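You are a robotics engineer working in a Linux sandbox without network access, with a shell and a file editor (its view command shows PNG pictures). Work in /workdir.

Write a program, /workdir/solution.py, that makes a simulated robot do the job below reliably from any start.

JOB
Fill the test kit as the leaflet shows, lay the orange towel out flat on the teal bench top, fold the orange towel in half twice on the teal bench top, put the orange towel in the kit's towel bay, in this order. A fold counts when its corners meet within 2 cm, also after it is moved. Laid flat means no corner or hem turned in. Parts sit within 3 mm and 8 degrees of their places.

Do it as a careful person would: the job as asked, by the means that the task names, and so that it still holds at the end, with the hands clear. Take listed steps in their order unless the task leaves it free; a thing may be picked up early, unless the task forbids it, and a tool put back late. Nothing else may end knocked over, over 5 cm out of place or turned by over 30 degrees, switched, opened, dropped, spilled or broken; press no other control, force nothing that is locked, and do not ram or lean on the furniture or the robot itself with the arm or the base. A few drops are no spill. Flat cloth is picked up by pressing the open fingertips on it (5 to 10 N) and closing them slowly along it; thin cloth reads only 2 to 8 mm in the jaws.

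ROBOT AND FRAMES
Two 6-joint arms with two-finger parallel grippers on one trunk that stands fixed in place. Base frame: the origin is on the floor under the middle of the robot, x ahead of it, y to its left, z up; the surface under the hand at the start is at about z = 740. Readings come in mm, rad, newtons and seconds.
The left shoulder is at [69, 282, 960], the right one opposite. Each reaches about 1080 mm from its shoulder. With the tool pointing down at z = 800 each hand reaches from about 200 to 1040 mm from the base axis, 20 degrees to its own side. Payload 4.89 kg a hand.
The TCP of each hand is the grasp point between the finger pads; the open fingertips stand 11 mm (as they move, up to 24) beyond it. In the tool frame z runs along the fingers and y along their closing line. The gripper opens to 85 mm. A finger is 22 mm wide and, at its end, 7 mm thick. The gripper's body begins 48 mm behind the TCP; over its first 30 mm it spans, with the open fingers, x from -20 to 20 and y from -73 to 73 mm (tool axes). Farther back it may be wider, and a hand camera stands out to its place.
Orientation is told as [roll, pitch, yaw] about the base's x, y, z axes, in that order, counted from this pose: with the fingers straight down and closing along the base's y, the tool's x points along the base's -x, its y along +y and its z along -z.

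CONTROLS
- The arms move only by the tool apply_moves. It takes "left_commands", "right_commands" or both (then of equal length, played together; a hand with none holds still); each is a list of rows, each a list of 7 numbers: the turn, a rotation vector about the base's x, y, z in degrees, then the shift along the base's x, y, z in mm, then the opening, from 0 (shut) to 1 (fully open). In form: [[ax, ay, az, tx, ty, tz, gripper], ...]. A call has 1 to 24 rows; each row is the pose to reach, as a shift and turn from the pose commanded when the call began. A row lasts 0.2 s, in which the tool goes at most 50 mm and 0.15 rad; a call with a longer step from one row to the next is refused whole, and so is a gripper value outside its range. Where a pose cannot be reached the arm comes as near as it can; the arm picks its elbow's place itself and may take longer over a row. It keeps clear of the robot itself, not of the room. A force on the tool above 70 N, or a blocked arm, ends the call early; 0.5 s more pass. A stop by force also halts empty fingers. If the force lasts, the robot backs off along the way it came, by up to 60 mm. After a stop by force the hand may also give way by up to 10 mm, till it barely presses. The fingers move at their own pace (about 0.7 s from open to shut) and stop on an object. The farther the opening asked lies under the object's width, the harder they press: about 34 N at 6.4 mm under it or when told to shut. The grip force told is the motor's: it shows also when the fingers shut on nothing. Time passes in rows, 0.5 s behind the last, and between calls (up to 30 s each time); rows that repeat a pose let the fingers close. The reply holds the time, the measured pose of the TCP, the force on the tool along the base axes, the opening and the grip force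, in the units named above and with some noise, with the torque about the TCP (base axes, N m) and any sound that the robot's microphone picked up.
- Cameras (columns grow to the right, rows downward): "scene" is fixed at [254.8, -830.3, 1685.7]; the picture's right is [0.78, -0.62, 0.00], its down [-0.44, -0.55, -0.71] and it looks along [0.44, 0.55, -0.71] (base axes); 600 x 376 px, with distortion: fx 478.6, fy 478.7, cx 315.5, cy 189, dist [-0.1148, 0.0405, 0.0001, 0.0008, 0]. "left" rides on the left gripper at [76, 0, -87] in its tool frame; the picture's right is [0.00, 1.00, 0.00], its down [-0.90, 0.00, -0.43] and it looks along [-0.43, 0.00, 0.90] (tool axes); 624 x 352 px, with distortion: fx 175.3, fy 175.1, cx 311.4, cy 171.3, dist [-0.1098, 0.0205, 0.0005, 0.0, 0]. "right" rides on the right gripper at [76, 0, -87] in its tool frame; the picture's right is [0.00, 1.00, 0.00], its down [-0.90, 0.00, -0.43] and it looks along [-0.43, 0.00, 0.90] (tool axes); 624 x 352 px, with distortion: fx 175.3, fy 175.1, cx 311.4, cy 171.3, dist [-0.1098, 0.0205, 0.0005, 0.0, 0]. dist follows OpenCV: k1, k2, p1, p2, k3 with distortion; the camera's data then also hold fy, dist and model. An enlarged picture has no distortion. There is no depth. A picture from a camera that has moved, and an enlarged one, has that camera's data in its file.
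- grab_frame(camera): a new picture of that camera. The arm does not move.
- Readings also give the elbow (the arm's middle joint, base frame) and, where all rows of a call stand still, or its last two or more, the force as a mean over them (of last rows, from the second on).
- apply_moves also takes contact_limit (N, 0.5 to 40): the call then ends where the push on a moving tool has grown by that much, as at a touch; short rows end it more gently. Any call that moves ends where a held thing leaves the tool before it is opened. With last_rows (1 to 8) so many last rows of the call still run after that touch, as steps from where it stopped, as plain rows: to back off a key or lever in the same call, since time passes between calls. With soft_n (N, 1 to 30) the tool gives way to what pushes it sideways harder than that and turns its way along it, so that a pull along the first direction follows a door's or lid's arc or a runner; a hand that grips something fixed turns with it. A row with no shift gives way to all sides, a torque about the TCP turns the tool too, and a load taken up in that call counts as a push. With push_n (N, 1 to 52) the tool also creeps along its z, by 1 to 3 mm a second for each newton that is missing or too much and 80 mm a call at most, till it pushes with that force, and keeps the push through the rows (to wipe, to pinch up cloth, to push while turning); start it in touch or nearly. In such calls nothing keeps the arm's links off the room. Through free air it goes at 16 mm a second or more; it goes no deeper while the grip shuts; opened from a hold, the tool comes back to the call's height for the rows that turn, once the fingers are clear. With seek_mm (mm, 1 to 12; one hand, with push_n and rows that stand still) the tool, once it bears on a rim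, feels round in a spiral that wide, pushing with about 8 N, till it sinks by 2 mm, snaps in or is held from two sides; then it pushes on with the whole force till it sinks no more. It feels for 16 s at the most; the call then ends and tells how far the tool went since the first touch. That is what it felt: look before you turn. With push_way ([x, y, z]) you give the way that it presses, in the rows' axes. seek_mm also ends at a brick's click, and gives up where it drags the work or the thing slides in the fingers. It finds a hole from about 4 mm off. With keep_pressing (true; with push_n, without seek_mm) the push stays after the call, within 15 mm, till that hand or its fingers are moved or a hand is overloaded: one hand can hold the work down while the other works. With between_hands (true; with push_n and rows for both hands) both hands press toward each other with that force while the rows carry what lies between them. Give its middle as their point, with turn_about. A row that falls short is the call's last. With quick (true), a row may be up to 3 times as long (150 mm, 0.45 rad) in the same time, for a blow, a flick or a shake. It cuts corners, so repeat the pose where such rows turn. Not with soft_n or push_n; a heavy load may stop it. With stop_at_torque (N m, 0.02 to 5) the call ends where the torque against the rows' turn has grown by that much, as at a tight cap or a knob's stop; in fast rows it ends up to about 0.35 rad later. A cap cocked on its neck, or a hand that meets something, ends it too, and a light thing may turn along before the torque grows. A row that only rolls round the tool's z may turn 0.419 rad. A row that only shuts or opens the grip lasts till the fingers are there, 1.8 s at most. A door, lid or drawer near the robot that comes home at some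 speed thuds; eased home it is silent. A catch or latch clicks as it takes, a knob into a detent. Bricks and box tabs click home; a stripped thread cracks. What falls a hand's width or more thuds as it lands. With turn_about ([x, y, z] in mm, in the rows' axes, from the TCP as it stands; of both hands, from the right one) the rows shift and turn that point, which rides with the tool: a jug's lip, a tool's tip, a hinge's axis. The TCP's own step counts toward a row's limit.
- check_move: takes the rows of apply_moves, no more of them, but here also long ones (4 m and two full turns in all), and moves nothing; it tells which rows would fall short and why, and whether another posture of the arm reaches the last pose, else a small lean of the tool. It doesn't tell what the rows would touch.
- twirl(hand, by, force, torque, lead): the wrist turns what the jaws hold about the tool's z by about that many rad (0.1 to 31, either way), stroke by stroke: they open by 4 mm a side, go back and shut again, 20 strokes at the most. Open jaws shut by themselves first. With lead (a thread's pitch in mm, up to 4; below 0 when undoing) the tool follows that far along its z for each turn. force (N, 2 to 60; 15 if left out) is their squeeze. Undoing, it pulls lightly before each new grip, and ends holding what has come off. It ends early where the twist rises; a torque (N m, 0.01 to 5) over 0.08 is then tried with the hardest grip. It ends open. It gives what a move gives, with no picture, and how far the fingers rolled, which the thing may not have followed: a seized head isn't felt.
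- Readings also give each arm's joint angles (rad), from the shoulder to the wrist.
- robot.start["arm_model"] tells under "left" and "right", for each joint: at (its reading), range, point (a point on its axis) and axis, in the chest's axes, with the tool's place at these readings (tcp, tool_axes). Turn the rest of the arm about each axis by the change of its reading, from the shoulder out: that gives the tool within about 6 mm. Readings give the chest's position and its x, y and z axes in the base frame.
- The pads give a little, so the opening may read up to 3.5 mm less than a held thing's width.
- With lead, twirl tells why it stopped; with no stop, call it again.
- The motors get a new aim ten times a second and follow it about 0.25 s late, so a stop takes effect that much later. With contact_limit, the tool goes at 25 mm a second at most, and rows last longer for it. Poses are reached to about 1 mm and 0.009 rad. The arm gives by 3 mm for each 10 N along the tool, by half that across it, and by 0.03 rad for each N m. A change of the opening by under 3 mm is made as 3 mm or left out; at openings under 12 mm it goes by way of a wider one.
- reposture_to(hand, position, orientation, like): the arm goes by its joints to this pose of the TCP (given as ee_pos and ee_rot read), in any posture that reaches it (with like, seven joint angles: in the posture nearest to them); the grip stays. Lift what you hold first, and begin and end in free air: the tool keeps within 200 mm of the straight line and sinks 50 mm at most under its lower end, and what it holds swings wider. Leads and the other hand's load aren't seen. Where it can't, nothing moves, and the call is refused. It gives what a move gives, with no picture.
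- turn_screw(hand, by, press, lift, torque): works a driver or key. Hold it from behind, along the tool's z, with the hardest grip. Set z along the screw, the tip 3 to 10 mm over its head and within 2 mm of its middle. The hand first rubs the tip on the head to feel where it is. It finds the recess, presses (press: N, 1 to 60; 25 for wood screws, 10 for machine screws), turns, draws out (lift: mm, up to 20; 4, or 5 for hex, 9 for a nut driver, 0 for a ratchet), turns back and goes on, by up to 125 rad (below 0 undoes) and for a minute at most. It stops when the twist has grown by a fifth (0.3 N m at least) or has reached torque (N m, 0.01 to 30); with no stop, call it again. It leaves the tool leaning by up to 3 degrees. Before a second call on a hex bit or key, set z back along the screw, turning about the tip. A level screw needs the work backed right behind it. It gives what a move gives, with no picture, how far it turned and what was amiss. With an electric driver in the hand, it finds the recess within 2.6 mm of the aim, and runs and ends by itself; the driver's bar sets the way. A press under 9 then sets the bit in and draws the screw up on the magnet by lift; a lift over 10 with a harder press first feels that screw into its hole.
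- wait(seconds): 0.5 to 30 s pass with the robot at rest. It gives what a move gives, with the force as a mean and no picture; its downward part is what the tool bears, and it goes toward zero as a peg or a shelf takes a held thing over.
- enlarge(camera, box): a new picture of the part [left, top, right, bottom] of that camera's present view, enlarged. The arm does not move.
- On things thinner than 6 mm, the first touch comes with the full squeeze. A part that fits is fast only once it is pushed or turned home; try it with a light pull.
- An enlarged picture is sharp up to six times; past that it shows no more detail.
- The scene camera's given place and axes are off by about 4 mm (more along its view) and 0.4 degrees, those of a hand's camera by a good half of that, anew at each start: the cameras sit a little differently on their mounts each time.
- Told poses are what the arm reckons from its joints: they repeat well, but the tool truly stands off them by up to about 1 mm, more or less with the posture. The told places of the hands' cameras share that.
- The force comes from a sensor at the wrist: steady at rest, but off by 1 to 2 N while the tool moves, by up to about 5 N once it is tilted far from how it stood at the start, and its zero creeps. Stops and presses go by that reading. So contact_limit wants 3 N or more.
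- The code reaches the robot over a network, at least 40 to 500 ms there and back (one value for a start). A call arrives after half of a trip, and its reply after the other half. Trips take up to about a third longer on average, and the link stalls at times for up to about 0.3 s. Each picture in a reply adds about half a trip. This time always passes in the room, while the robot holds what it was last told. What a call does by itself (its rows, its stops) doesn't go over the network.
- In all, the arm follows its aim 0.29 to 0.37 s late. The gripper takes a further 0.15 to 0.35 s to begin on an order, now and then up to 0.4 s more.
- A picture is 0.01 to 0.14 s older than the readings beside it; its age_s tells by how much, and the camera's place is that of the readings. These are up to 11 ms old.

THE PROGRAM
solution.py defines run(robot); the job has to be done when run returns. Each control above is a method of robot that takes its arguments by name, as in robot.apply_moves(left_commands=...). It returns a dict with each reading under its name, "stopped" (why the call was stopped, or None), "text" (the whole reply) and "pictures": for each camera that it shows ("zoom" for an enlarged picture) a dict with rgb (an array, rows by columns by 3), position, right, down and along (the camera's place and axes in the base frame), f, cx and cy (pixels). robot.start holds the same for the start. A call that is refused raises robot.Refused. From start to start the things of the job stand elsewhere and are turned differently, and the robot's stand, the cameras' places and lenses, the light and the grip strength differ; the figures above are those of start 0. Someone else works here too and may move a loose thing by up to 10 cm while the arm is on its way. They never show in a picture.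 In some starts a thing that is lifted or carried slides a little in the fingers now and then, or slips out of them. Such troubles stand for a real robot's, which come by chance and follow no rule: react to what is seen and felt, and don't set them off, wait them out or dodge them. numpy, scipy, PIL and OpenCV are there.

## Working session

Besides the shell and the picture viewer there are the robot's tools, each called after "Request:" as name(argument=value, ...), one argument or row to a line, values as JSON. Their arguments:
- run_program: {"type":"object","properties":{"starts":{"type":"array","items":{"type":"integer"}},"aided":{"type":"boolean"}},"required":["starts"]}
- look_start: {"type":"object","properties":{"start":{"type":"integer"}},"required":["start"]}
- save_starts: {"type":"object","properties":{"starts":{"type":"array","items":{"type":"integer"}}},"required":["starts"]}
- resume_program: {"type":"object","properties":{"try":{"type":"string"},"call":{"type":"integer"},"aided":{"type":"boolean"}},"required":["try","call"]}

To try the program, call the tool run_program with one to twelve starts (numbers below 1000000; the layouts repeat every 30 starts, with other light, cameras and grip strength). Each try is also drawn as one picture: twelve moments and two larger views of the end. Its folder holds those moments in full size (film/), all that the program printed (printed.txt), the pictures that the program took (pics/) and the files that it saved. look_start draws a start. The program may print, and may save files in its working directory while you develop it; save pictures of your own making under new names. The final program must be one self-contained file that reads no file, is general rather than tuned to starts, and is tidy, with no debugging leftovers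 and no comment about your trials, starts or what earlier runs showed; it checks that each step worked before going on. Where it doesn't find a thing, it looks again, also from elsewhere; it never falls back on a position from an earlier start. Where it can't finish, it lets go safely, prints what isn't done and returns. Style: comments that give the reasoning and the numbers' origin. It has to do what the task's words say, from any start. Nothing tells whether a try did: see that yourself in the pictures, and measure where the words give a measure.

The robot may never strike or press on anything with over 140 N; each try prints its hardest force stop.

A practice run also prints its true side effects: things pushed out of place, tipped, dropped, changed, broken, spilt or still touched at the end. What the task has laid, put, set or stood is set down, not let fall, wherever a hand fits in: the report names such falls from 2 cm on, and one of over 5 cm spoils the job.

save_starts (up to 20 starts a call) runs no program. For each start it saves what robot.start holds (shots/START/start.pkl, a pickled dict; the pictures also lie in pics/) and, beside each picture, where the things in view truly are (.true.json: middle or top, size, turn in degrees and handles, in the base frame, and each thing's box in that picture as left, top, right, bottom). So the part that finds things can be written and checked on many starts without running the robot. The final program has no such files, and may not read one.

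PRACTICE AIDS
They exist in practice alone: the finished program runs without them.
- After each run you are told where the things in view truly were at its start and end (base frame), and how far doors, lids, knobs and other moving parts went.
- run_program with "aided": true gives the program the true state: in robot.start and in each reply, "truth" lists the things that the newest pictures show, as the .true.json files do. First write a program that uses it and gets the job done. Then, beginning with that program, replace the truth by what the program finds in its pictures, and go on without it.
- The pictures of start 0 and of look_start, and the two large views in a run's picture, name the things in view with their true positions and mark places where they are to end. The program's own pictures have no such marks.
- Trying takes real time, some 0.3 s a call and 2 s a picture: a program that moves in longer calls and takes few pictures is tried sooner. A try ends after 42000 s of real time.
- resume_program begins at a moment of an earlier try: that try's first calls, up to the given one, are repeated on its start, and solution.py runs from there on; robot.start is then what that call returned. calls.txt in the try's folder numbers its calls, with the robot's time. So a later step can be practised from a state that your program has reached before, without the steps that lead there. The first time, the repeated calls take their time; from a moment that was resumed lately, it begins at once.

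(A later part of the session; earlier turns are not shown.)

```bash
cd /workdir && ls -la . src dev | head -100 && wc -l src/*.py solution.py
```

```text
.:
total 132
drwxr-xr-x  9 agent agent  4096 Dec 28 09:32 .
drwxr-xr-x 22 root  root   4096 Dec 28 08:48 ..
drwxr-xr-x  3 agent agent  4096 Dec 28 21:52 dev
drwxr-xr-x  2 agent agent  4096 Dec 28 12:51 out
drwxr-xr-x  2 agent agent  4096 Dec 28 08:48 pics
drwxr-xr-x 94 agent agent  4096 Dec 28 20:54 runs
drwxr-xr-x 32 agent agent  4096 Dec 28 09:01 shots
-rw-r--r--  1 agent agent 87505 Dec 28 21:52 solution.py
drwxr-xr-x  2 agent agent  4096 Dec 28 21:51 src
drwxr-xr-x  3 agent agent  4096 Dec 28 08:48 start0

dev:
total 340
drwxr-xr-x 3 agent agent  4096 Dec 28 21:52 .
drwxr-xr-x 9 agent agent  4096 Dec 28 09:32 ..
-rw-r--r-- 1 agent agent 18406 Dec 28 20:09 60_towel_old.py
-rw-r--r-- 1 agent agent  2460 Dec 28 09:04 base.py
-rw-r--r-- 1 agent agent   263 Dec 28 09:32 build.py
-rw-r--r-- 1 agent agent  1086 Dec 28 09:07 cam.py
-rw-r--r-- 1 agent agent   888 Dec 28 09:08 cols.py
-rw-r--r-- 1 agent agent  1590 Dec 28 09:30 dims.py
-rw-r--r-- 1 agent agent   544 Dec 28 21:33 expo.py
-rw-r--r-- 1 agent agent  2293 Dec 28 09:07 fitcase.py
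-rw-r--r-- 1 agent agent  4981 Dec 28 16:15 harness.py
-rw-r--r-- 1 agent agent  1425 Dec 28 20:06 kin.py
-rw-r--r-- 1 agent agent 87505 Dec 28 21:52 lib.py
-rw-r--r-- 1 agent agent   996 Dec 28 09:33 main_kit.py
-rw-r--r-- 1 agent agent  3831 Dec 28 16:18 mock.py
-rw-r--r-- 1 agent agent  3615 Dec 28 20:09 mock2.py
-rw-r--r-- 1 agent agent   701 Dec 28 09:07 mont.py
-rw-r--r-- 1 agent agent 10629 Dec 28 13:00 old_60_towel.txt
-rw-r--r-- 1 agent agent 14165 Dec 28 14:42 old_60_towel_013.txt
-rw-r--r-- 1 agent agent   369 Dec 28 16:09 pk.py
-rw-r--r-- 1 agent agent  1177 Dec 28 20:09 rs.py
-rw-r--r-- 1 agent agent  2075 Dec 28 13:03 seq.py
-rw-r--r-- 1 agent agent   821 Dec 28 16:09 sf.py
-rw-r--r-- 1 agent agent   899 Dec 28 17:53 sg.py
-rw-r--r-- 1 agent agent  1481 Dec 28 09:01 sheet.py
-rw-r--r-- 1 agent agent   784 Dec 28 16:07 sq.py
drwxr-xr-x 2 agent agent  4096 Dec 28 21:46 src_ctx6
-rw-r--r-- 1 agent agent   499 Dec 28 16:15 states.py
-rw-r--r-- 1 agent agent  1245 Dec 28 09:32 t1.py
-rw-r--r-- 1 agent agent   647 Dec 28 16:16 t10.py
-rw-r--r-- 1 agent agent  1421 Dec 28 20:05 t11.py
-rw-r--r-- 1 agent agent   986 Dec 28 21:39 t12.py
-rw-r--r-- 1 agent agent  1104 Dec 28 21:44 t13.py
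-rw-r--r-- 1 agent agent  2001 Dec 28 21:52 t14.py
-rw-r--r-- 1 agent agent   583 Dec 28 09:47 t2.py
-rw-r--r-- 1 agent agent   974 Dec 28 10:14 t3.py
-rw-r--r-- 1 agent agent   981 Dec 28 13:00 t4.py
-rw-r--r-- 1 agent agent   388 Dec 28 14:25 t5.py
-rw-r--r-- 1 agent agent   553 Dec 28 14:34 t6.py
-rw-r--r-- 1 agent agent   554 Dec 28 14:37 t7.py
-rw-r--r-- 1 agent agent   477 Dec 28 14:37 t8.py
-rw-r--r-- 1 agent agent   674 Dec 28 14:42 t9.py
-rw-r--r-- 1 agent agent  1362 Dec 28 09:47 x0.py
-rw-r--r-- 1 agent agent   982 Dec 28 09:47 x1.py
-rw-r--r-- 1 agent agent  1495 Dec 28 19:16 x10.py
-rw-r--r-- 1 agent agent   453 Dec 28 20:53 x11.py
-rw-r--r-- 1 agent agent  2431 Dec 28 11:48 x2.py
-rw-r--r-- 1 agent agent  1566 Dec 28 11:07 x3.py
-rw-r--r-- 1 agent agent  2180 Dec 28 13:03 x4.py
-rw-r--r-- 1 agent agent  2083 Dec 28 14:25 x5.py
-rw-r--r-- 1 agent agent  2384 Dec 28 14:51 x6.py
-rw-r--r-- 1 agent agent  3328 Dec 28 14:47 x7.py
-rw-r--r-- 1 agent agent  2790 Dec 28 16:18 x8.py
-rw-r--r-- 1 agent agent  1026 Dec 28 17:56 x9.py

src:
total 108
drwxr-xr-x 2 agent agent  4096 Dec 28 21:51 .
drwxr-xr-x 9 agent agent  4096 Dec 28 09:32 ..
-rw-r--r-- 1 agent agent  7252 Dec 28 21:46 10_motion.py
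-rw-r--r-- 1 agent agent  6178 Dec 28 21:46 20_vision.py
-rw-r--r-- 1 agent agent 16779 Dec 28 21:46 30_kit_vision.py
-rw-r--r-- 1 agent agent 20053 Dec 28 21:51 40_kit.py
-rw-r--r-- 1 agent agent  9478 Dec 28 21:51 50_towel_vision.py
-rw-r--r-- 1 agent agent 26612 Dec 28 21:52 60_towel.py
-rw-r--r-- 1 agent agent  1153 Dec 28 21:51 90_run.py
   166 src/10_motion.py
   138 src/20_vision.py
   329 src/30_kit_vision.py
   368 src/40_kit.py
   169 src/50_towel_vision.py
   467 src/60_towel.py
    25 src/90_run.py
  1662 solution.py
  3324 total
```

```bash
cd /workdir && cat src/10_motion.py src/20_vision.py
```

```text
import cv2
import numpy as np
from scipy import ndimage
from scipy.optimize import least_squares
from scipy.spatial.transform import Rotation

HANDS = ("left", "right")
SIDES = {"left": 1.0, "right": -1.0}
BENCH = 740.0                          # height of the bench top
FULL_OPENING = 85.0
TOOL_DOWN = np.diag([-1.0, 1.0, -1.0])  # tool axes at roll = pitch = yaw = 0
UP = np.array([0.0, 0.0, 1.0])


class Unfinished(Exception):
    """A step could not be brought about; the text says which."""


def facing(yaw=0.0, pitch=0.0, roll=0.0):
    """Tool axes for angles in degrees."""
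    return Rotation.from_euler("xyz", [roll, pitch, yaw], degrees=True).as_matrix() @ TOOL_DOWN


def heading(angle):
    return np.array([np.cos(np.radians(angle)), np.sin(np.radians(angle))])


def tilted(direction, angle):
    """The turn that leans an upright tool's body toward a direction."""
    return Rotation.from_rotvec(at(heading(direction + 90), 0.0) * np.radians(angle)).as_matrix()


def angle_of(vector):
    return float(np.degrees(np.arctan2(vector[1], vector[0])))


def wrapped(angle, period=360.0):
    return (angle + period / 2) % period - period / 2


def turned(points, angle):
    c, s = heading(angle)
    return np.asarray(points, float) @ np.array([[c, s], [-s, c]])


def unit(vector):
    return vector / max(np.linalg.norm(vector), 1e-9)


def at(xy, z):
    """Ground-plan points lifted to a height."""
    xy = np.asarray(xy, float)[..., :2]
    return np.concatenate([xy, np.broadcast_to(z, xy.shape[:-1])[..., None]], -1)


def tip_length(opening):
    """How far the fingertips stand beyond the TCP: they swing on 57 mm links, 24 mm out when shut."""
    return np.sqrt(57.15 ** 2 - (opening / 2 - 5) ** 2) - 32.9


def arm_plane(hand, wrist):
    """The wrist's offset from the arm's swing axis, and the direction of the arm's plane, which passes 134 mm
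    outside of the wrist. These lengths and those below are read from the robot's arm model."""
    offset = wrist - (60.0, 420.0 * SIDES[hand], 960.0)
    return offset, angle_of(offset) + SIDES[hand] * np.degrees(np.arcsin(134 / max(np.hypot(*offset[:2]), 134)))


def spare_reach(hand, position, axes=TOOL_DOWN):
    """How much farther the arm could stretch: its long links measure 813 mm together, then comes one of 100 mm
    at right angles to the tool, then 242 mm along the tool."""
    offset, plane = arm_plane(hand, position - 242 * axes[:, 2])
    outward = at(heading(plane), 0.0)
    link = unit(np.cross(axes[:, 2], at(heading(plane + 90), 0.0)))
    offset = offset - 100 * link * np.sign(link @ outward)
    return 813 - np.hypot(offset @ outward, offset[2])


def most_yaw(hand, point):
    """The wrist turns 175 degrees from the arm's own plane."""
    return min(arm_plane(hand, at(point, 960.0))[1] + 168, 162)


class Arms:
    """Moves in absolute poses. A goal is (position, axes, opening in mm); None keeps a value."""

    def __init__(self, robot):
        self.robot = robot
        self.reply = robot.start
        self.aim = {h: (self.position(h), self.axes(h)) for h in HANDS}
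        self.opening = {h: 0.0 if self.reply[h + "_grip_force"] > 5 else min(self.width(h), FULL_OPENING)
                        for h in HANDS}

    def position(self, hand):
        return np.array(self.reply[hand + "_ee_pos"], float)

    def axes(self, hand):
        return Rotation.from_euler("xyz", self.reply[hand + "_ee_rot"]).as_matrix() @ TOOL_DOWN

    def yaw(self, hand):
        return angle_of(self.aim[hand][1][:, 1]) - 90.0

    def width(self, hand):
        return self.reply[hand + "_grip_width"]

    def force(self, hand):
        return np.array(self.reply.get(hand + "_mean force", self.reply[hand + "_force"]), float)

    def move(self, step=48.0, options=None, **goals):
        """Goes through the goals in straight lines, the hands in step. Returns why it stopped, or None."""
        goals = {h: g if isinstance(g, list) else [g] for h, g in goals.items()}
        now = {h: (*self.aim[h], self.opening[h]) for h in goals}
        paths = {h: [] for h in goals}
        for leg in zip(*goals.values()):
            ends = {h: tuple(old if new is None else new for old, new in zip(now[h], goal))
                    for h, goal in zip(goals, leg)}
            shifts = {h: np.asarray(ends[h][0], float) - now[h][0] for h in goals}
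            turns = {h: Rotation.from_matrix(ends[h][1] @ now[h][1].T).as_rotvec() for h in goals}
            count = 1
            for h in goals:
                if min(abs(now[h][1][2, 2]), abs(ends[h][1][2, 2])) > 0.7:
                    # The wrist cannot pass through a half turn, so it must turn by way of yaw 0.
                    a, b = (wrapped(angle_of(pose[1][:, 1]) - 90.0) for pose in (now[h], ends[h]))
                    if abs(b - a) > 175 and turns[h][2] * (b - a) < 0:
                        turns[h] -= 2 * np.pi * unit(turns[h])
                # A row may turn 0.15 rad, or 0.419 rad when it does nothing but roll.
                rolls = not shifts[h].any() and np.linalg.norm(np.cross(turns[h], now[h][1][:, 2])) < 1e-4
                count = max(count, int(np.ceil(np.linalg.norm(shifts[h]) / step)),
                            int(np.ceil(np.linalg.norm(turns[h]) / (0.36 if rolls else 0.145))))
            for h in goals:
                paths[h] += [(now[h][0] + shifts[h] * part,
                              Rotation.from_rotvec(turns[h] * part).as_matrix() @ now[h][1], ends[h][2])
                             for part in np.arange(1, count + 1) / count]
                now[h] = paths[h][-1]
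        return self.play(paths, options or {})

    def play(self, paths, options):
        length = len(next(iter(paths.values())))
        for first in range(0, length, 24):
            commands = {}
            for h, path in paths.items():
                position, axes = self.aim[h]
                commands[h + "_commands"] = [
                    [*Rotation.from_matrix(a @ axes.T).as_rotvec(degrees=True).tolist(), *(p - position).tolist(),
                     float(np.clip(opening / FULL_OPENING, 0, 1))] for p, a, opening in path[first:first + 24]]
            self.reply = self.robot.apply_moves(**commands, **options)
            stopped = self.reply["stopped"]
            for h, path in paths.items():
                position, axes, self.opening[h] = path[first:first + 24][-1]
                # Stops, presses and rows that fall short leave the aim where the tool is.
                miss = np.linalg.norm(self.position(h) - position)
                if stopped or "push_n" in options or miss > 3:
                    position, axes = self.position(h), self.axes(h)
                self.aim[h] = (position, axes)
                if miss > 12 and "push_n" not in options:
                    stopped = stopped or "out of reach"
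            if stopped:
                return stopped
        return None

    def grip(self, **openings):
        return self.move(**{h: (None, None, opening) for h, opening in openings.items()})

    def above(self, hand, height):
        """The point at that height straight over the hand, or its own place if that is higher."""
        position = self.aim[hand][0]
        return at(position, max(height, position[2]))


# ---------------------------------------------------------------- cameras

TEAL = np.array([78.0, 130.0, 128.0])   # the bench colour that every picture is balanced to
WIDE = [112, 0, 512, 226]               # boxes to enlarge: all of the view above the fingers,
MIDDLE = [162, 20, 462, 190]            # the stretch straight under the camera,
CLOSE = [207, 100, 417, 218]            # and the stretch under the fingers


class View:
    """One picture with its geometry. mount is the camera's error: shift (mm) and turn (rad) in its own axes."""

    def __init__(self, picture, mount, gain=1.0):
        self.rgb = np.clip(picture["rgb"] * gain, 0, 255).astype(np.uint8)
        # In a much overexposed picture the pale things all run together at the level white.
        self.white = 255 * np.min(gain)
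        self.glares = self.white < 160
        self.told_place = np.array(picture["position"], float)
        self.told_axes = np.array([picture["right"], picture["down"], picture["along"]], float)
        self.focal = picture["f"]
        self.centre = np.array([picture["cx"], picture["cy"]], float)
        self.remount(mount)

    def remount(self, mount):
        self.place = self.told_place + mount[:3] @ self.told_axes
        self.axes = Rotation.from_rotvec(mount[3:]).as_matrix() @ self.told_axes

    def pixels(self, points):
        local = (np.asarray(points, float) - self.place) @ self.axes.T
        return local[..., :2] / np.maximum(local[..., 2:], 1e-3) * self.focal + self.centre

    def rays(self, pixels):
        return at((np.asarray(pixels, float) - self.centre) / self.focal, 1.0) @ self.axes

    def on_plane(self, pixels, z):
        rays = self.rays(pixels)
        return (self.place + rays * ((z - self.place[2]) / rays[..., 2])[..., None])[..., :2]

    def shows(self, points, margin=2):
        pixels = self.pixels(points)
        return ((pixels > margin) & (pixels < np.array(self.rgb.shape[1::-1]) - 1 - margin)).all(-1)

    def sample(self, field, points):
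        pixels = self.pixels(points)
        return ndimage.map_coordinates(field, [pixels[..., 1], pixels[..., 0]], order=1, mode="nearest")


class Plan:
    """A view redrawn to scale on a level plane: columns run along x, rows along y."""

    def __init__(self, view, low, high, z, grain):
        self.low, self.grain, self.z = np.asarray(low, float), grain, z
        grid = at(np.stack(np.meshgrid(np.arange(low[0], high[0], grain), np.arange(low[1], high[1], grain)), -1), z)
        pixels = view.pixels(grid).astype(np.float32)
        self.seen = view.shows(grid, 0)
        self.rgb = cv2.remap(view.rgb, pixels[..., 0], pixels[..., 1], cv2.INTER_LINEAR)

    def point(self, cell):
        return self.low + np.asarray(cell, float) * self.grain

    def cell(self, point):
        return (np.asarray(point, float)[..., :2] - self.low) / self.grain

    def disc(self, diameter):
        size = int(diameter / self.grain) | 1
        return cv2.getStructuringElement(cv2.MORPH_ELLIPSE, (size, size))

    def sample(self, field, points):
        cells = self.cell(points)
        return ndimage.map_coordinates(field, [cells[..., 1], cells[..., 0]], order=1, mode="nearest")


# Hue (OpenCV's 0..180), least saturation and least brightness. Measured hues: red 1, orange 11, brass 21,
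# yellow 28, green 69, teal 90, blue 110; the limits lie about half way between neighbours.
COLOURS = {"red": (-8, 4, 100, 35), "orange": (3, 16, 95, 35), "brass": (17, 24, 75, 60),
           "yellow": (25, 37, 100, 100), "brass or yellow": (17, 37, 50, 60),
           "green": (52, 75, 85, 30), "teal": (76, 104, 58, 25), "blue": (102, 125, 100, 30)}


def coloured(rgb, name):
    low, high, saturation, brightness = COLOURS[name]
    h, s, v = cv2.split(cv2.cvtColor(rgb, cv2.COLOR_RGB2HSV))
    return (((h.astype(int) - low) % 180 <= high - low) & (s >= saturation) & (v >= brightness)).astype(np.uint8)


def warmth(rgb):
    """Red minus blue: high on brass, yellow and orange, about zero on grey, negative on the bench."""
    return rgb[..., 0].astype(np.float32) - rgb[..., 2]


def whiteness(rgb):
    return rgb.min(-1).astype(np.float32)


def circle(radius, count=48):
    return radius * heading(np.arange(count) * 360.0 / count).T


def rim_pixels(view, field, centre, radius, z, span):
    """Where the field rises most steeply, going outward across an expected circle."""
    radii = radius + np.linspace(-span, span, 41)
    points = at(centre + circle(1.0)[:, None] * radii[:, None], z)
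    points = points[view.shows(points).all(1)]
    slope = ndimage.gaussian_filter1d(view.sample(field, points), max(1.0, 8.0 / span), axis=1, order=1)
    return view.pixels(points[np.arange(len(points)), slope.argmax(1)])


def fit_circle(view, field, centre, radius, z, spans, keep=None):
    """Centre of a level circle of known size, and the share of its rim that agrees."""
    share = 0.0
    for span in spans:
        points = view.on_plane(rim_pixels(view, field, centre, radius, z, span), z)
        if keep is not None:
            points = points[keep(points - centre)]
        if len(points) < 12:
            return centre, 0.0
        fit = least_squares(lambda c: np.linalg.norm(points - c, axis=1) - radius, centre, loss="cauchy", f_scale=0.4)
        centre, share = fit.x, float(np.mean(np.abs(fit.fun) < 0.8))
    return centre, share


class Eyes:
    """The hand cameras, each with its own colour balance and mount error."""

    def __init__(self, robot):
        self.robot = robot
        self.mount = {h: np.zeros(6) for h in HANDS}
        self.gain = {h: np.ones(3) for h in HANDS}

    def look(self, hand, box):
        picture = self.robot.enlarge(camera=hand, box=box)["pictures"]["zoom"]
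        bench = picture["rgb"][coloured(picture["rgb"], "teal") > 0]
        if len(bench) > 0.25 * picture["rgb"][..., 0].size:
            colour = np.median(bench[::7], axis=0)
            # Where the bench's green and blue are clipped, only its red tells the exposure.
            self.gain[hand] = TEAL / colour if colour.max() < 225 else np.full(3, TEAL[0] / colour[0])
        return View(picture, self.mount[hand], self.gain[hand])
```

```bash
cd /workdir && cat src/30_kit_vision.py
```

```text
# ---------------------------------------------------------------- the kit and its parts

# Heights were felt with the arm, sizes measured in calibrated pictures. The case's frame has its origin in
# the green pocket, with x toward the towel bay.
FOAM = BENCH + 24
POCKET_FLOOR = BENCH + 12
BAY_FLOOR = BENCH + 4
CASE_OUTLINE = ((-93, -108), (235, 108))
FOAM_OUTLINE = ((-88, -103), (39, 103))
BAY_MIDDLE, BAY_SIZE = np.array([135.0, 0.0]), np.array([190.0, 206.0])

# kind: height, outer radius, width where it is gripped
PARTS = {"red": (30, 26, 52), "green": (30, 26, 52), "blue": (30, 26, 52),
         "large": (32, 16, 22.5), "medium": (32, 13.5, 18.9), "small": (32, 11, 15.1),
         "coupling": (36, 10, 19.5)}
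GAUGES = ("red", "green", "blue")
ADAPTERS = ("large", "medium", "small")

# In the leaflet's order: kind, place in the case, radius of the pocket.
POCKETS = [("red", (0, -68), 26.6), ("green", (0, 0), 26.6), ("blue", (0, 68), 26.6),
           ("large", (-65, -82), 16.7), ("medium", (-65, -15), 14.2), ("small", (-65, 52), 11.75),
           ("coupling", (-65, -48), 9.75), ("coupling", (-65, 18), 9.75), ("coupling", (-65, 84), 9.75)]

DIAL_RADIUS, DIAL_HEIGHT = 21.7, 29.0
NEEDLE_ANGLE = 135.0     # of the resting needle when the dial reads upright from the front of the case
HEXAGON_ANGLE = 90.0     # the leaflet shows the adapters' corners pointing along the row


def within(local, outline, margin=0.0):
    return ((local > np.array(outline[0]) - margin) & (local < np.array(outline[1]) + margin)).all(-1)


class Case:
    def __init__(self, origin, yaw):
        self.origin, self.yaw = np.asarray(origin, float), float(yaw)

    def point(self, local):
        return self.origin + turned(local, self.yaw)

    def local(self, point):
        return turned(point - self.origin, -self.yaw)

    def covers(self, point, margin=0.0):
        return bool(within(self.local(point), CASE_OUTLINE, margin))

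    def floor(self, point):
        """The height that a thing dropped there comes to rest on."""
        return FOAM if within(self.local(point), FOAM_OUTLINE) else BAY_FLOOR if self.covers(point) else BENCH

    def walls(self):
        """The rim and the foam's step, as rows of (x, y, radius)."""
        (x0, y0), (x1, y1) = CASE_OUTLINE
        points = [(x, y) for x in np.arange(x0, x1, 8) for y in (y0, y1)]
        points += [(x, y) for x in (x0, FOAM_OUTLINE[1][0], x1) for y in np.arange(y0, y1, 8)]
        return at(self.point(points), 3.0)


def find_case(view):
    """Matches the case's drawing (pale foam with dark pockets, bench all round it) to a view from high up."""
    plan = Plan(view, view.place[:2] - (380, 620), view.place[:2] + (480, 620), FOAM, 3.0)
    hsv = cv2.cvtColor(plan.rgb, cv2.COLOR_RGB2HSV)
    foam = ((hsv[..., 1] < 45) & (hsv[..., 2] > 105) & (hsv[..., 2] < 200)).astype(np.float32)
    teal = np.where(plan.seen, coloured(plan.rgb, "teal"), 0.5).astype(np.float32)
    offsets = np.stack(np.meshgrid(np.arange(-60, 100), np.arange(-80, 80)), -1) * plan.grain

    def contrast(field, plus, minus):
        kernel = (plus / plus.sum() - minus / minus.sum()).astype(np.float32)
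        return cv2.filter2D(field, -1, kernel, anchor=(60, 80), borderType=cv2.BORDER_REPLICATE)

    def match(yaw):
        local = turned(offsets, -yaw)
        holes = np.any([np.linalg.norm(local - place, axis=-1) < radius for _, place, radius in POCKETS], axis=0)
        block = within(local, FOAM_OUTLINE)
        walls = within(local, FOAM_OUTLINE, 7) & ~block
        box = within(local, CASE_OUTLINE)
        score = (contrast(foam, block & ~holes, holes | walls)
                 + contrast(teal, within(local, CASE_OUTLINE, 24) & ~box, box))
        _, best, _, cell = cv2.minMaxLoc(score)
        return best, yaw, cell

    rough = max(match(yaw) for yaw in range(-28, 29, 7))[1]
    score, yaw, cell = max(match(rough + change) for change in (-3, -1.5, 0, 1.5, 3))
    return Case(plan.point(cell), yaw) if score > 0.9 else None


def pocket_rims(view, case, numbers, span):
    field = whiteness(view.rgb)
    return [(n, rim_pixels(view, field, case.point(POCKETS[n][1]), POCKETS[n][2], FOAM, span)) for n in numbers]


def rim_errors(view, case, rims):
    errors = [np.linalg.norm(view.on_plane(pixels, FOAM) - case.point(POCKETS[n][1]), axis=1) - POCKETS[n][2]
              for n, pixels in rims]
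    # Blur makes all dark holes look smaller alike.
    pooled = np.concatenate(errors)
    shrink = np.clip(pooled, -1.5, 1.0).mean() if len(pooled) else 0.0
    return [e - shrink for e in errors]


def refine_case(view, case, empty, spans=(6, 2.5)):
    """Fits the case to the rims of its empty pockets; also gives the share of each rim that agrees."""
    for span in spans:
        rims = pocket_rims(view, case, empty, span)
        before = case.yaw

        def errors(q):
            # With one pocket left the yaw is not observable, so it is held lightly where it was.
            return np.concatenate(rim_errors(view, Case(q[:2], q[2]), rims) + [[0.3 * (q[2] - before)]])

        q = np.array([*case.origin, case.yaw])
        for scale in (span / 3, 0.4):
            q = least_squares(errors, q, loss="cauchy", f_scale=scale).x
        case = Case(q[:2], q[2])
    return case, {n: np.sum(np.abs(e) < 0.8) / 48 for n, e in zip(empty, rim_errors(view, case, rims))}


def fit_mount(views, case):
    """The camera's mount error that makes all views of the empty pockets agree, and the case's place.

    The pockets leave only 0.75 mm a side while the mount is off by several mm. Views from opposite wrist
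    angles separate the mount's shift from the case's place, and the pockets' spacing fixes the height.
    """
    everything = range(len(POCKETS))
    rims = [pocket_rims(view, refine_case(view, case, everything, (7, 3))[0], everything, 2.0) for view in views]
    spread = np.array([3, 3, 3, 0.005, 0.005, 0.005])

    def errors(q):
        found = [0.3 * q[:6]]
        for view, seen in zip(views, rims):
            view.remount(q[:6] * spread)
            # A far view has coarser pixels and counts for less.
            found += [e * 200 / (view.place[2] - FOAM) for e in rim_errors(view, Case(q[6:8], q[8]), seen)]
        return np.concatenate(found)

    fit = least_squares(errors, [0] * 6 + [*case.origin, case.yaw], loss="soft_l1", f_scale=0.4)
    errors(fit.x)
    return fit.x[:6] * spread, Case(fit.x[6:8], fit.x[8]), float(np.median(np.abs(fit.fun)))


class Part:
    """A part resting at the height base. Upright (tilt 0), turn is its needle's or hexagon's angle, if known;
    lying (tilt 90), turn is the direction of its top end; tilt 180 is upside down."""

    def __init__(self, kind, place, base=BENCH, turn=None, tilt=0):
        self.kind, self.place, self.base, self.turn, self.tilt = kind, np.asarray(place, float), base, turn, tilt
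        self.height, self.radius, self.width = PARTS[kind]
        self.measured = False


def alike(kind):
    """The kinds that are told from this one for sure only from close by."""
    return ADAPTERS if kind in ADAPTERS else (kind,)


def paint(view, plan, kind):
    """Where the plan shows that kind's colour."""
    if kind in GAUGES:
        return coloured(plan.rgb, kind)
    return coloured(plan.rgb, "brass or yellow" if view.glares else "brass" if kind in ADAPTERS else "yellow")


def silhouette(view, plan, solids):
    """What convex solids, each given by rings of points, hide of the plan."""
    mask = np.zeros(plan.seen.shape, np.uint8)
    for solid in solids:
        cells = plan.cell(view.on_plane(view.pixels(np.vstack(solid)), plan.z))
        cv2.fillConvexPoly(mask, cv2.convexHull(np.round(cells * 16).astype(np.int32)), 1, shift=4)
    return mask


def adapter_outline(view, part, turn, plan):
    """An adapter is a hexagon 12 mm high under a slightly tapering stub."""
    hexagon = part.place + turned(circle(part.radius, 6), turn)
    stub = [at(part.place + circle(part.width / 2 + grow, 20), part.base + z) for grow, z in ((0.3, 12), (-0.5, 32))]
    return silhouette(view, plan, [[at(hexagon, part.base), at(hexagon, part.base + 12)], stub])


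def unexplained(view, plan, seated):
    """The plan without the parts that sit in their pockets."""
    solids = [[at(p.place + circle(p.radius + 3, 20), FOAM), at(p.place + circle(p.width / 2 + 3, 20), p.base + p.height)]
              for p in seated]
    return plan.seen & (1 - silhouette(view, plan, solids))


def filled(mask):
    return ndimage.binary_fill_holes(mask).astype(np.uint8)


def spot_parts(view, low, high, case, seated=()):
    """The parts in a stretch of the view, each to within a few mm, and each taken for upright."""
    plan = Plan(view, low, high, BENCH + 30, 1.0)
    free = unexplained(view, plan, seated)
    teal = coloured(plan.rgb, "teal")
    parts = []

    def rested(kind, spot, height):
        base = case.floor(spot)
        return Part(kind, view.on_plane(view.pixels(at(spot, plan.z)), base + height), base)

    def patches(mask, narrowest, least, most, ring):
        mask = filled(cv2.morphologyEx(mask & free, cv2.MORPH_CLOSE, plan.disc(3)))
        _, _, stats, centres = cv2.connectedComponentsWithStats(
            cv2.morphologyEx(mask, cv2.MORPH_OPEN, plan.disc(narrowest)))
        for spot, area in zip(plan.point(centres[1:]), stats[1:, cv2.CC_STAT_AREA]):
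            # The leaflet's drawings and the floor's markings have the same colours, but no bench round them.
            if least < area < most and (case.covers(spot) or plan.sample(teal, spot + circle(ring)).mean() > 0.25):
                yield spot, area

    white = ((whiteness(plan.rgb) > min(165, 0.88 * view.white)) & free).astype(np.float32)
    distance = np.linalg.norm(np.mgrid[-27:28, -27:28], axis=0)
    face, rim = distance < 19, (distance > 23) & (distance < 26)
    dial = cv2.filter2D(white, -1, (face / face.sum() - rim / rim.sum()).astype(np.float32))
    for _ in range(8):
        _, score, _, cell = cv2.minMaxLoc(dial)
        if score < 0.45:
            break
        cv2.circle(dial, cell, 40, 0, -1)
        spot = plan.point(cell)
        tint = [np.median(plan.sample(plan.rgb[..., c].astype(float), spot + circle(24.5))) for c in range(3)]
        if np.ptp(tint) > 18 and max(tint) - np.median(tint) > 10:
            parts.append(rested(GAUGES[int(np.argmax(tint))], spot, 30))
    # A fallen gauge shows no dial, only its colour; so does the floor of its empty pocket.
    for kind, place, _ in POCKETS[:len(GAUGES)]:
        if all(p.kind != kind for p in parts):
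            parts += [rested(kind, spot, 30) for spot, _ in patches(paint(view, plan, kind), 17, 800, 4200, 52)
                      if np.linalg.norm(spot - case.point(place)) > 16]

    parts += [rested("coupling", spot, 28) for spot, _ in patches(paint(view, plan, "coupling"), 9, 130, 1700, 26)]
    for spot, area in patches(paint(view, plan, "small"), 9, 130, 1700, 26):
        # Blur thins the mask by about a tenth of its area.
        parts.append(min((rested(kind, spot, 13) for kind in ADAPTERS),
                         key=lambda p: abs(0.9 * adapter_outline(view, p, 0, plan).sum() - area)))
    return parts


def shows_part(view, part):
    """Whether there is such a part's top where it should be."""
    top = part.base + part.height
    if part.kind in GAUGES:
        found = view.sample(whiteness(view.rgb), at(part.place + circle(10), top)) > min(150, 0.85 * view.white)
    else:
        found = view.sample(warmth(view.rgb), at(part.place + circle(0.38 * part.width), top)) > 12
    return found.mean() > 0.35


def top_view(part, offsets):
    """Which offsets from the part's middle show its colour from straight above, and which show pale metal or dial."""
    if part.tilt != 90:
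        distance = np.linalg.norm(offsets, axis=-1)
        eye = 0 if part.tilt or part.kind == "coupling" else DIAL_RADIUS if part.kind in GAUGES else part.width / 4
        return (distance >= eye) & (distance < part.radius * (0.91 if part.kind in ADAPTERS else 1)), distance < eye
    along, across = np.moveaxis(turned(offsets, -part.turn), -1, 0)
    body = (np.abs(along) < part.height / 2) & (np.abs(across) < np.where(along < -4, part.radius, part.width / 2))
    steel = body & (along < 0) & (part.kind == "coupling")
    return body & ~steel, steel


def examine_part(view, rough, seated):
    """How a part near the given one stands or lies, in a view from straight above; None if there is none."""
    plan = Plan(view, rough.place - 64, rough.place + 64, rough.base + max(rough.radius, 15), 0.8)
    free = unexplained(view, plan, seated)
    level = whiteness(plan.rgb)
    pale = (np.ptp(plan.rgb, axis=-1) < 0.25 * plan.rgb.max(-1)) & (level > np.median(level) + 22) & free
    offsets = np.stack(np.meshgrid(*[np.arange(-46, 47) * plan.grain] * 2), -1)
    near = cv2.circle(np.zeros_like(free), tuple(plan.cell(rough.place).astype(int).tolist()), 34, 1, -1)
    best, found = 0.55, None
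    for kind in alike(rough.kind):
        fields = (paint(view, plan, kind) & free).astype(np.float32), pale.astype(np.float32)
        poses = [(None, 0)] + [(turn, 90) for turn in range(-180, 180, 6)]
        # A coupling on its head hides its colour, and in glare it would pass for an adapter on its head.
        poses += [(None, 180)] * (kind in GAUGES or kind in ADAPTERS and not view.glares)
        for turn, tilt in poses:
            part = Part(kind, rough.place, rough.base, turn, tilt)
            colour, metal = top_view(part, offsets)
            body = (colour | metal).astype(np.uint8)
            fringe = cv2.dilate(body, plan.disc(7)) - body
            # The share of the body that has the right colours, less the share of its fringe that has them too.
            score = sum(cv2.filter2D(field, -1, (wanted / body.sum() - weight * fringe / fringe.sum()).astype(np.float32))
                        for field, wanted, weight in zip(fields, (colour, metal), (1.0, 0.5)))
            _, score, _, cell = cv2.minMaxLoc(score, near)
            if score > best:
                best, found, part.place = score, part, plan.point(cell)
    return found


def needle_angle(view, place, z):
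    redness = view.rgb[..., 0] - view.rgb[..., 1:].mean(-1)
    spokes = at(place + circle(1.0, 180)[:, None] * np.arange(4, 15)[:, None], z)
    tint = ndimage.gaussian_filter1d(view.sample(redness, spokes).mean(1), 1.5, mode="wrap")
    return 2.0 * tint.argmax() if tint.max() - np.median(tint) > 5 else None


def measure_part(view, rough):
    """A part's exact place, size and turn from a close view; None unless it stands there upright."""
    top = rough.base + rough.height
    if rough.kind in GAUGES:
        z = rough.base + DIAL_HEIGHT
        place, share = fit_circle(view, -whiteness(view.rgb), rough.place, DIAL_RADIUS, z, (4, 2))
        return Part(rough.kind, place, rough.base, needle_angle(view, place, z)) if share > 0.6 else None
    if rough.kind == "coupling":
        # Only on the side away from the camera does the cap's top edge stand against the background.
        away = unit(rough.place - view.place[:2])
        place, share = fit_circle(view, -warmth(view.rgb), rough.place, 9.4, top, (6, 2.5),
                                  keep=lambda offsets: offsets @ away > -1)
        return Part("coupling", place, rough.base) if share > 0.6 else None

    plan = Plan(view, rough.place - 40, rough.place + 40, top, 0.4)
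    brass = (warmth(plan.rgb) > (8 if view.glares else 22)).astype(np.uint8)
    brass = cv2.morphologyEx(brass, cv2.MORPH_OPEN, plan.disc(1.2))
    count, _, stats, centres = cv2.connectedComponentsWithStats(filled(brass) - brass)
    bores = [(plan.point(centres[n]), np.sqrt(stats[n, cv2.CC_STAT_AREA] / np.pi) * plan.grain)
             for n in range(1, count)]
    bores = [(place, radius) for place, radius in bores if 2 < radius < 7 and np.linalg.norm(place - rough.place) < 12]
    if not bores:
        return None
    place = min(bores, key=lambda bore: np.linalg.norm(bore[0] - rough.place))[0]
    # Other warm things beside it would spoil the match, so only the largest outline's surroundings count.
    near = cv2.dilate(adapter_outline(view, Part("large", place, rough.base), 0, plan), plan.disc(7))
    brass = filled(brass) & near & (1 - coloured(plan.rgb, "orange"))

    def overlap(kind, turn):
        outline = adapter_outline(view, Part(kind, place, rough.base), turn, plan)
        return (outline & brass).sum() / (outline | brass).sum(), kind, turn

    share, kind, turn = max(overlap(kind, turn) for kind in ADAPTERS for turn in range(0, 60, 10))
    share, kind, turn = max(overlap(kind, turn + change) for change in range(-8, 9, 2))
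    return Part(kind, place, rough.base, turn) if share > 0.75 else None
```

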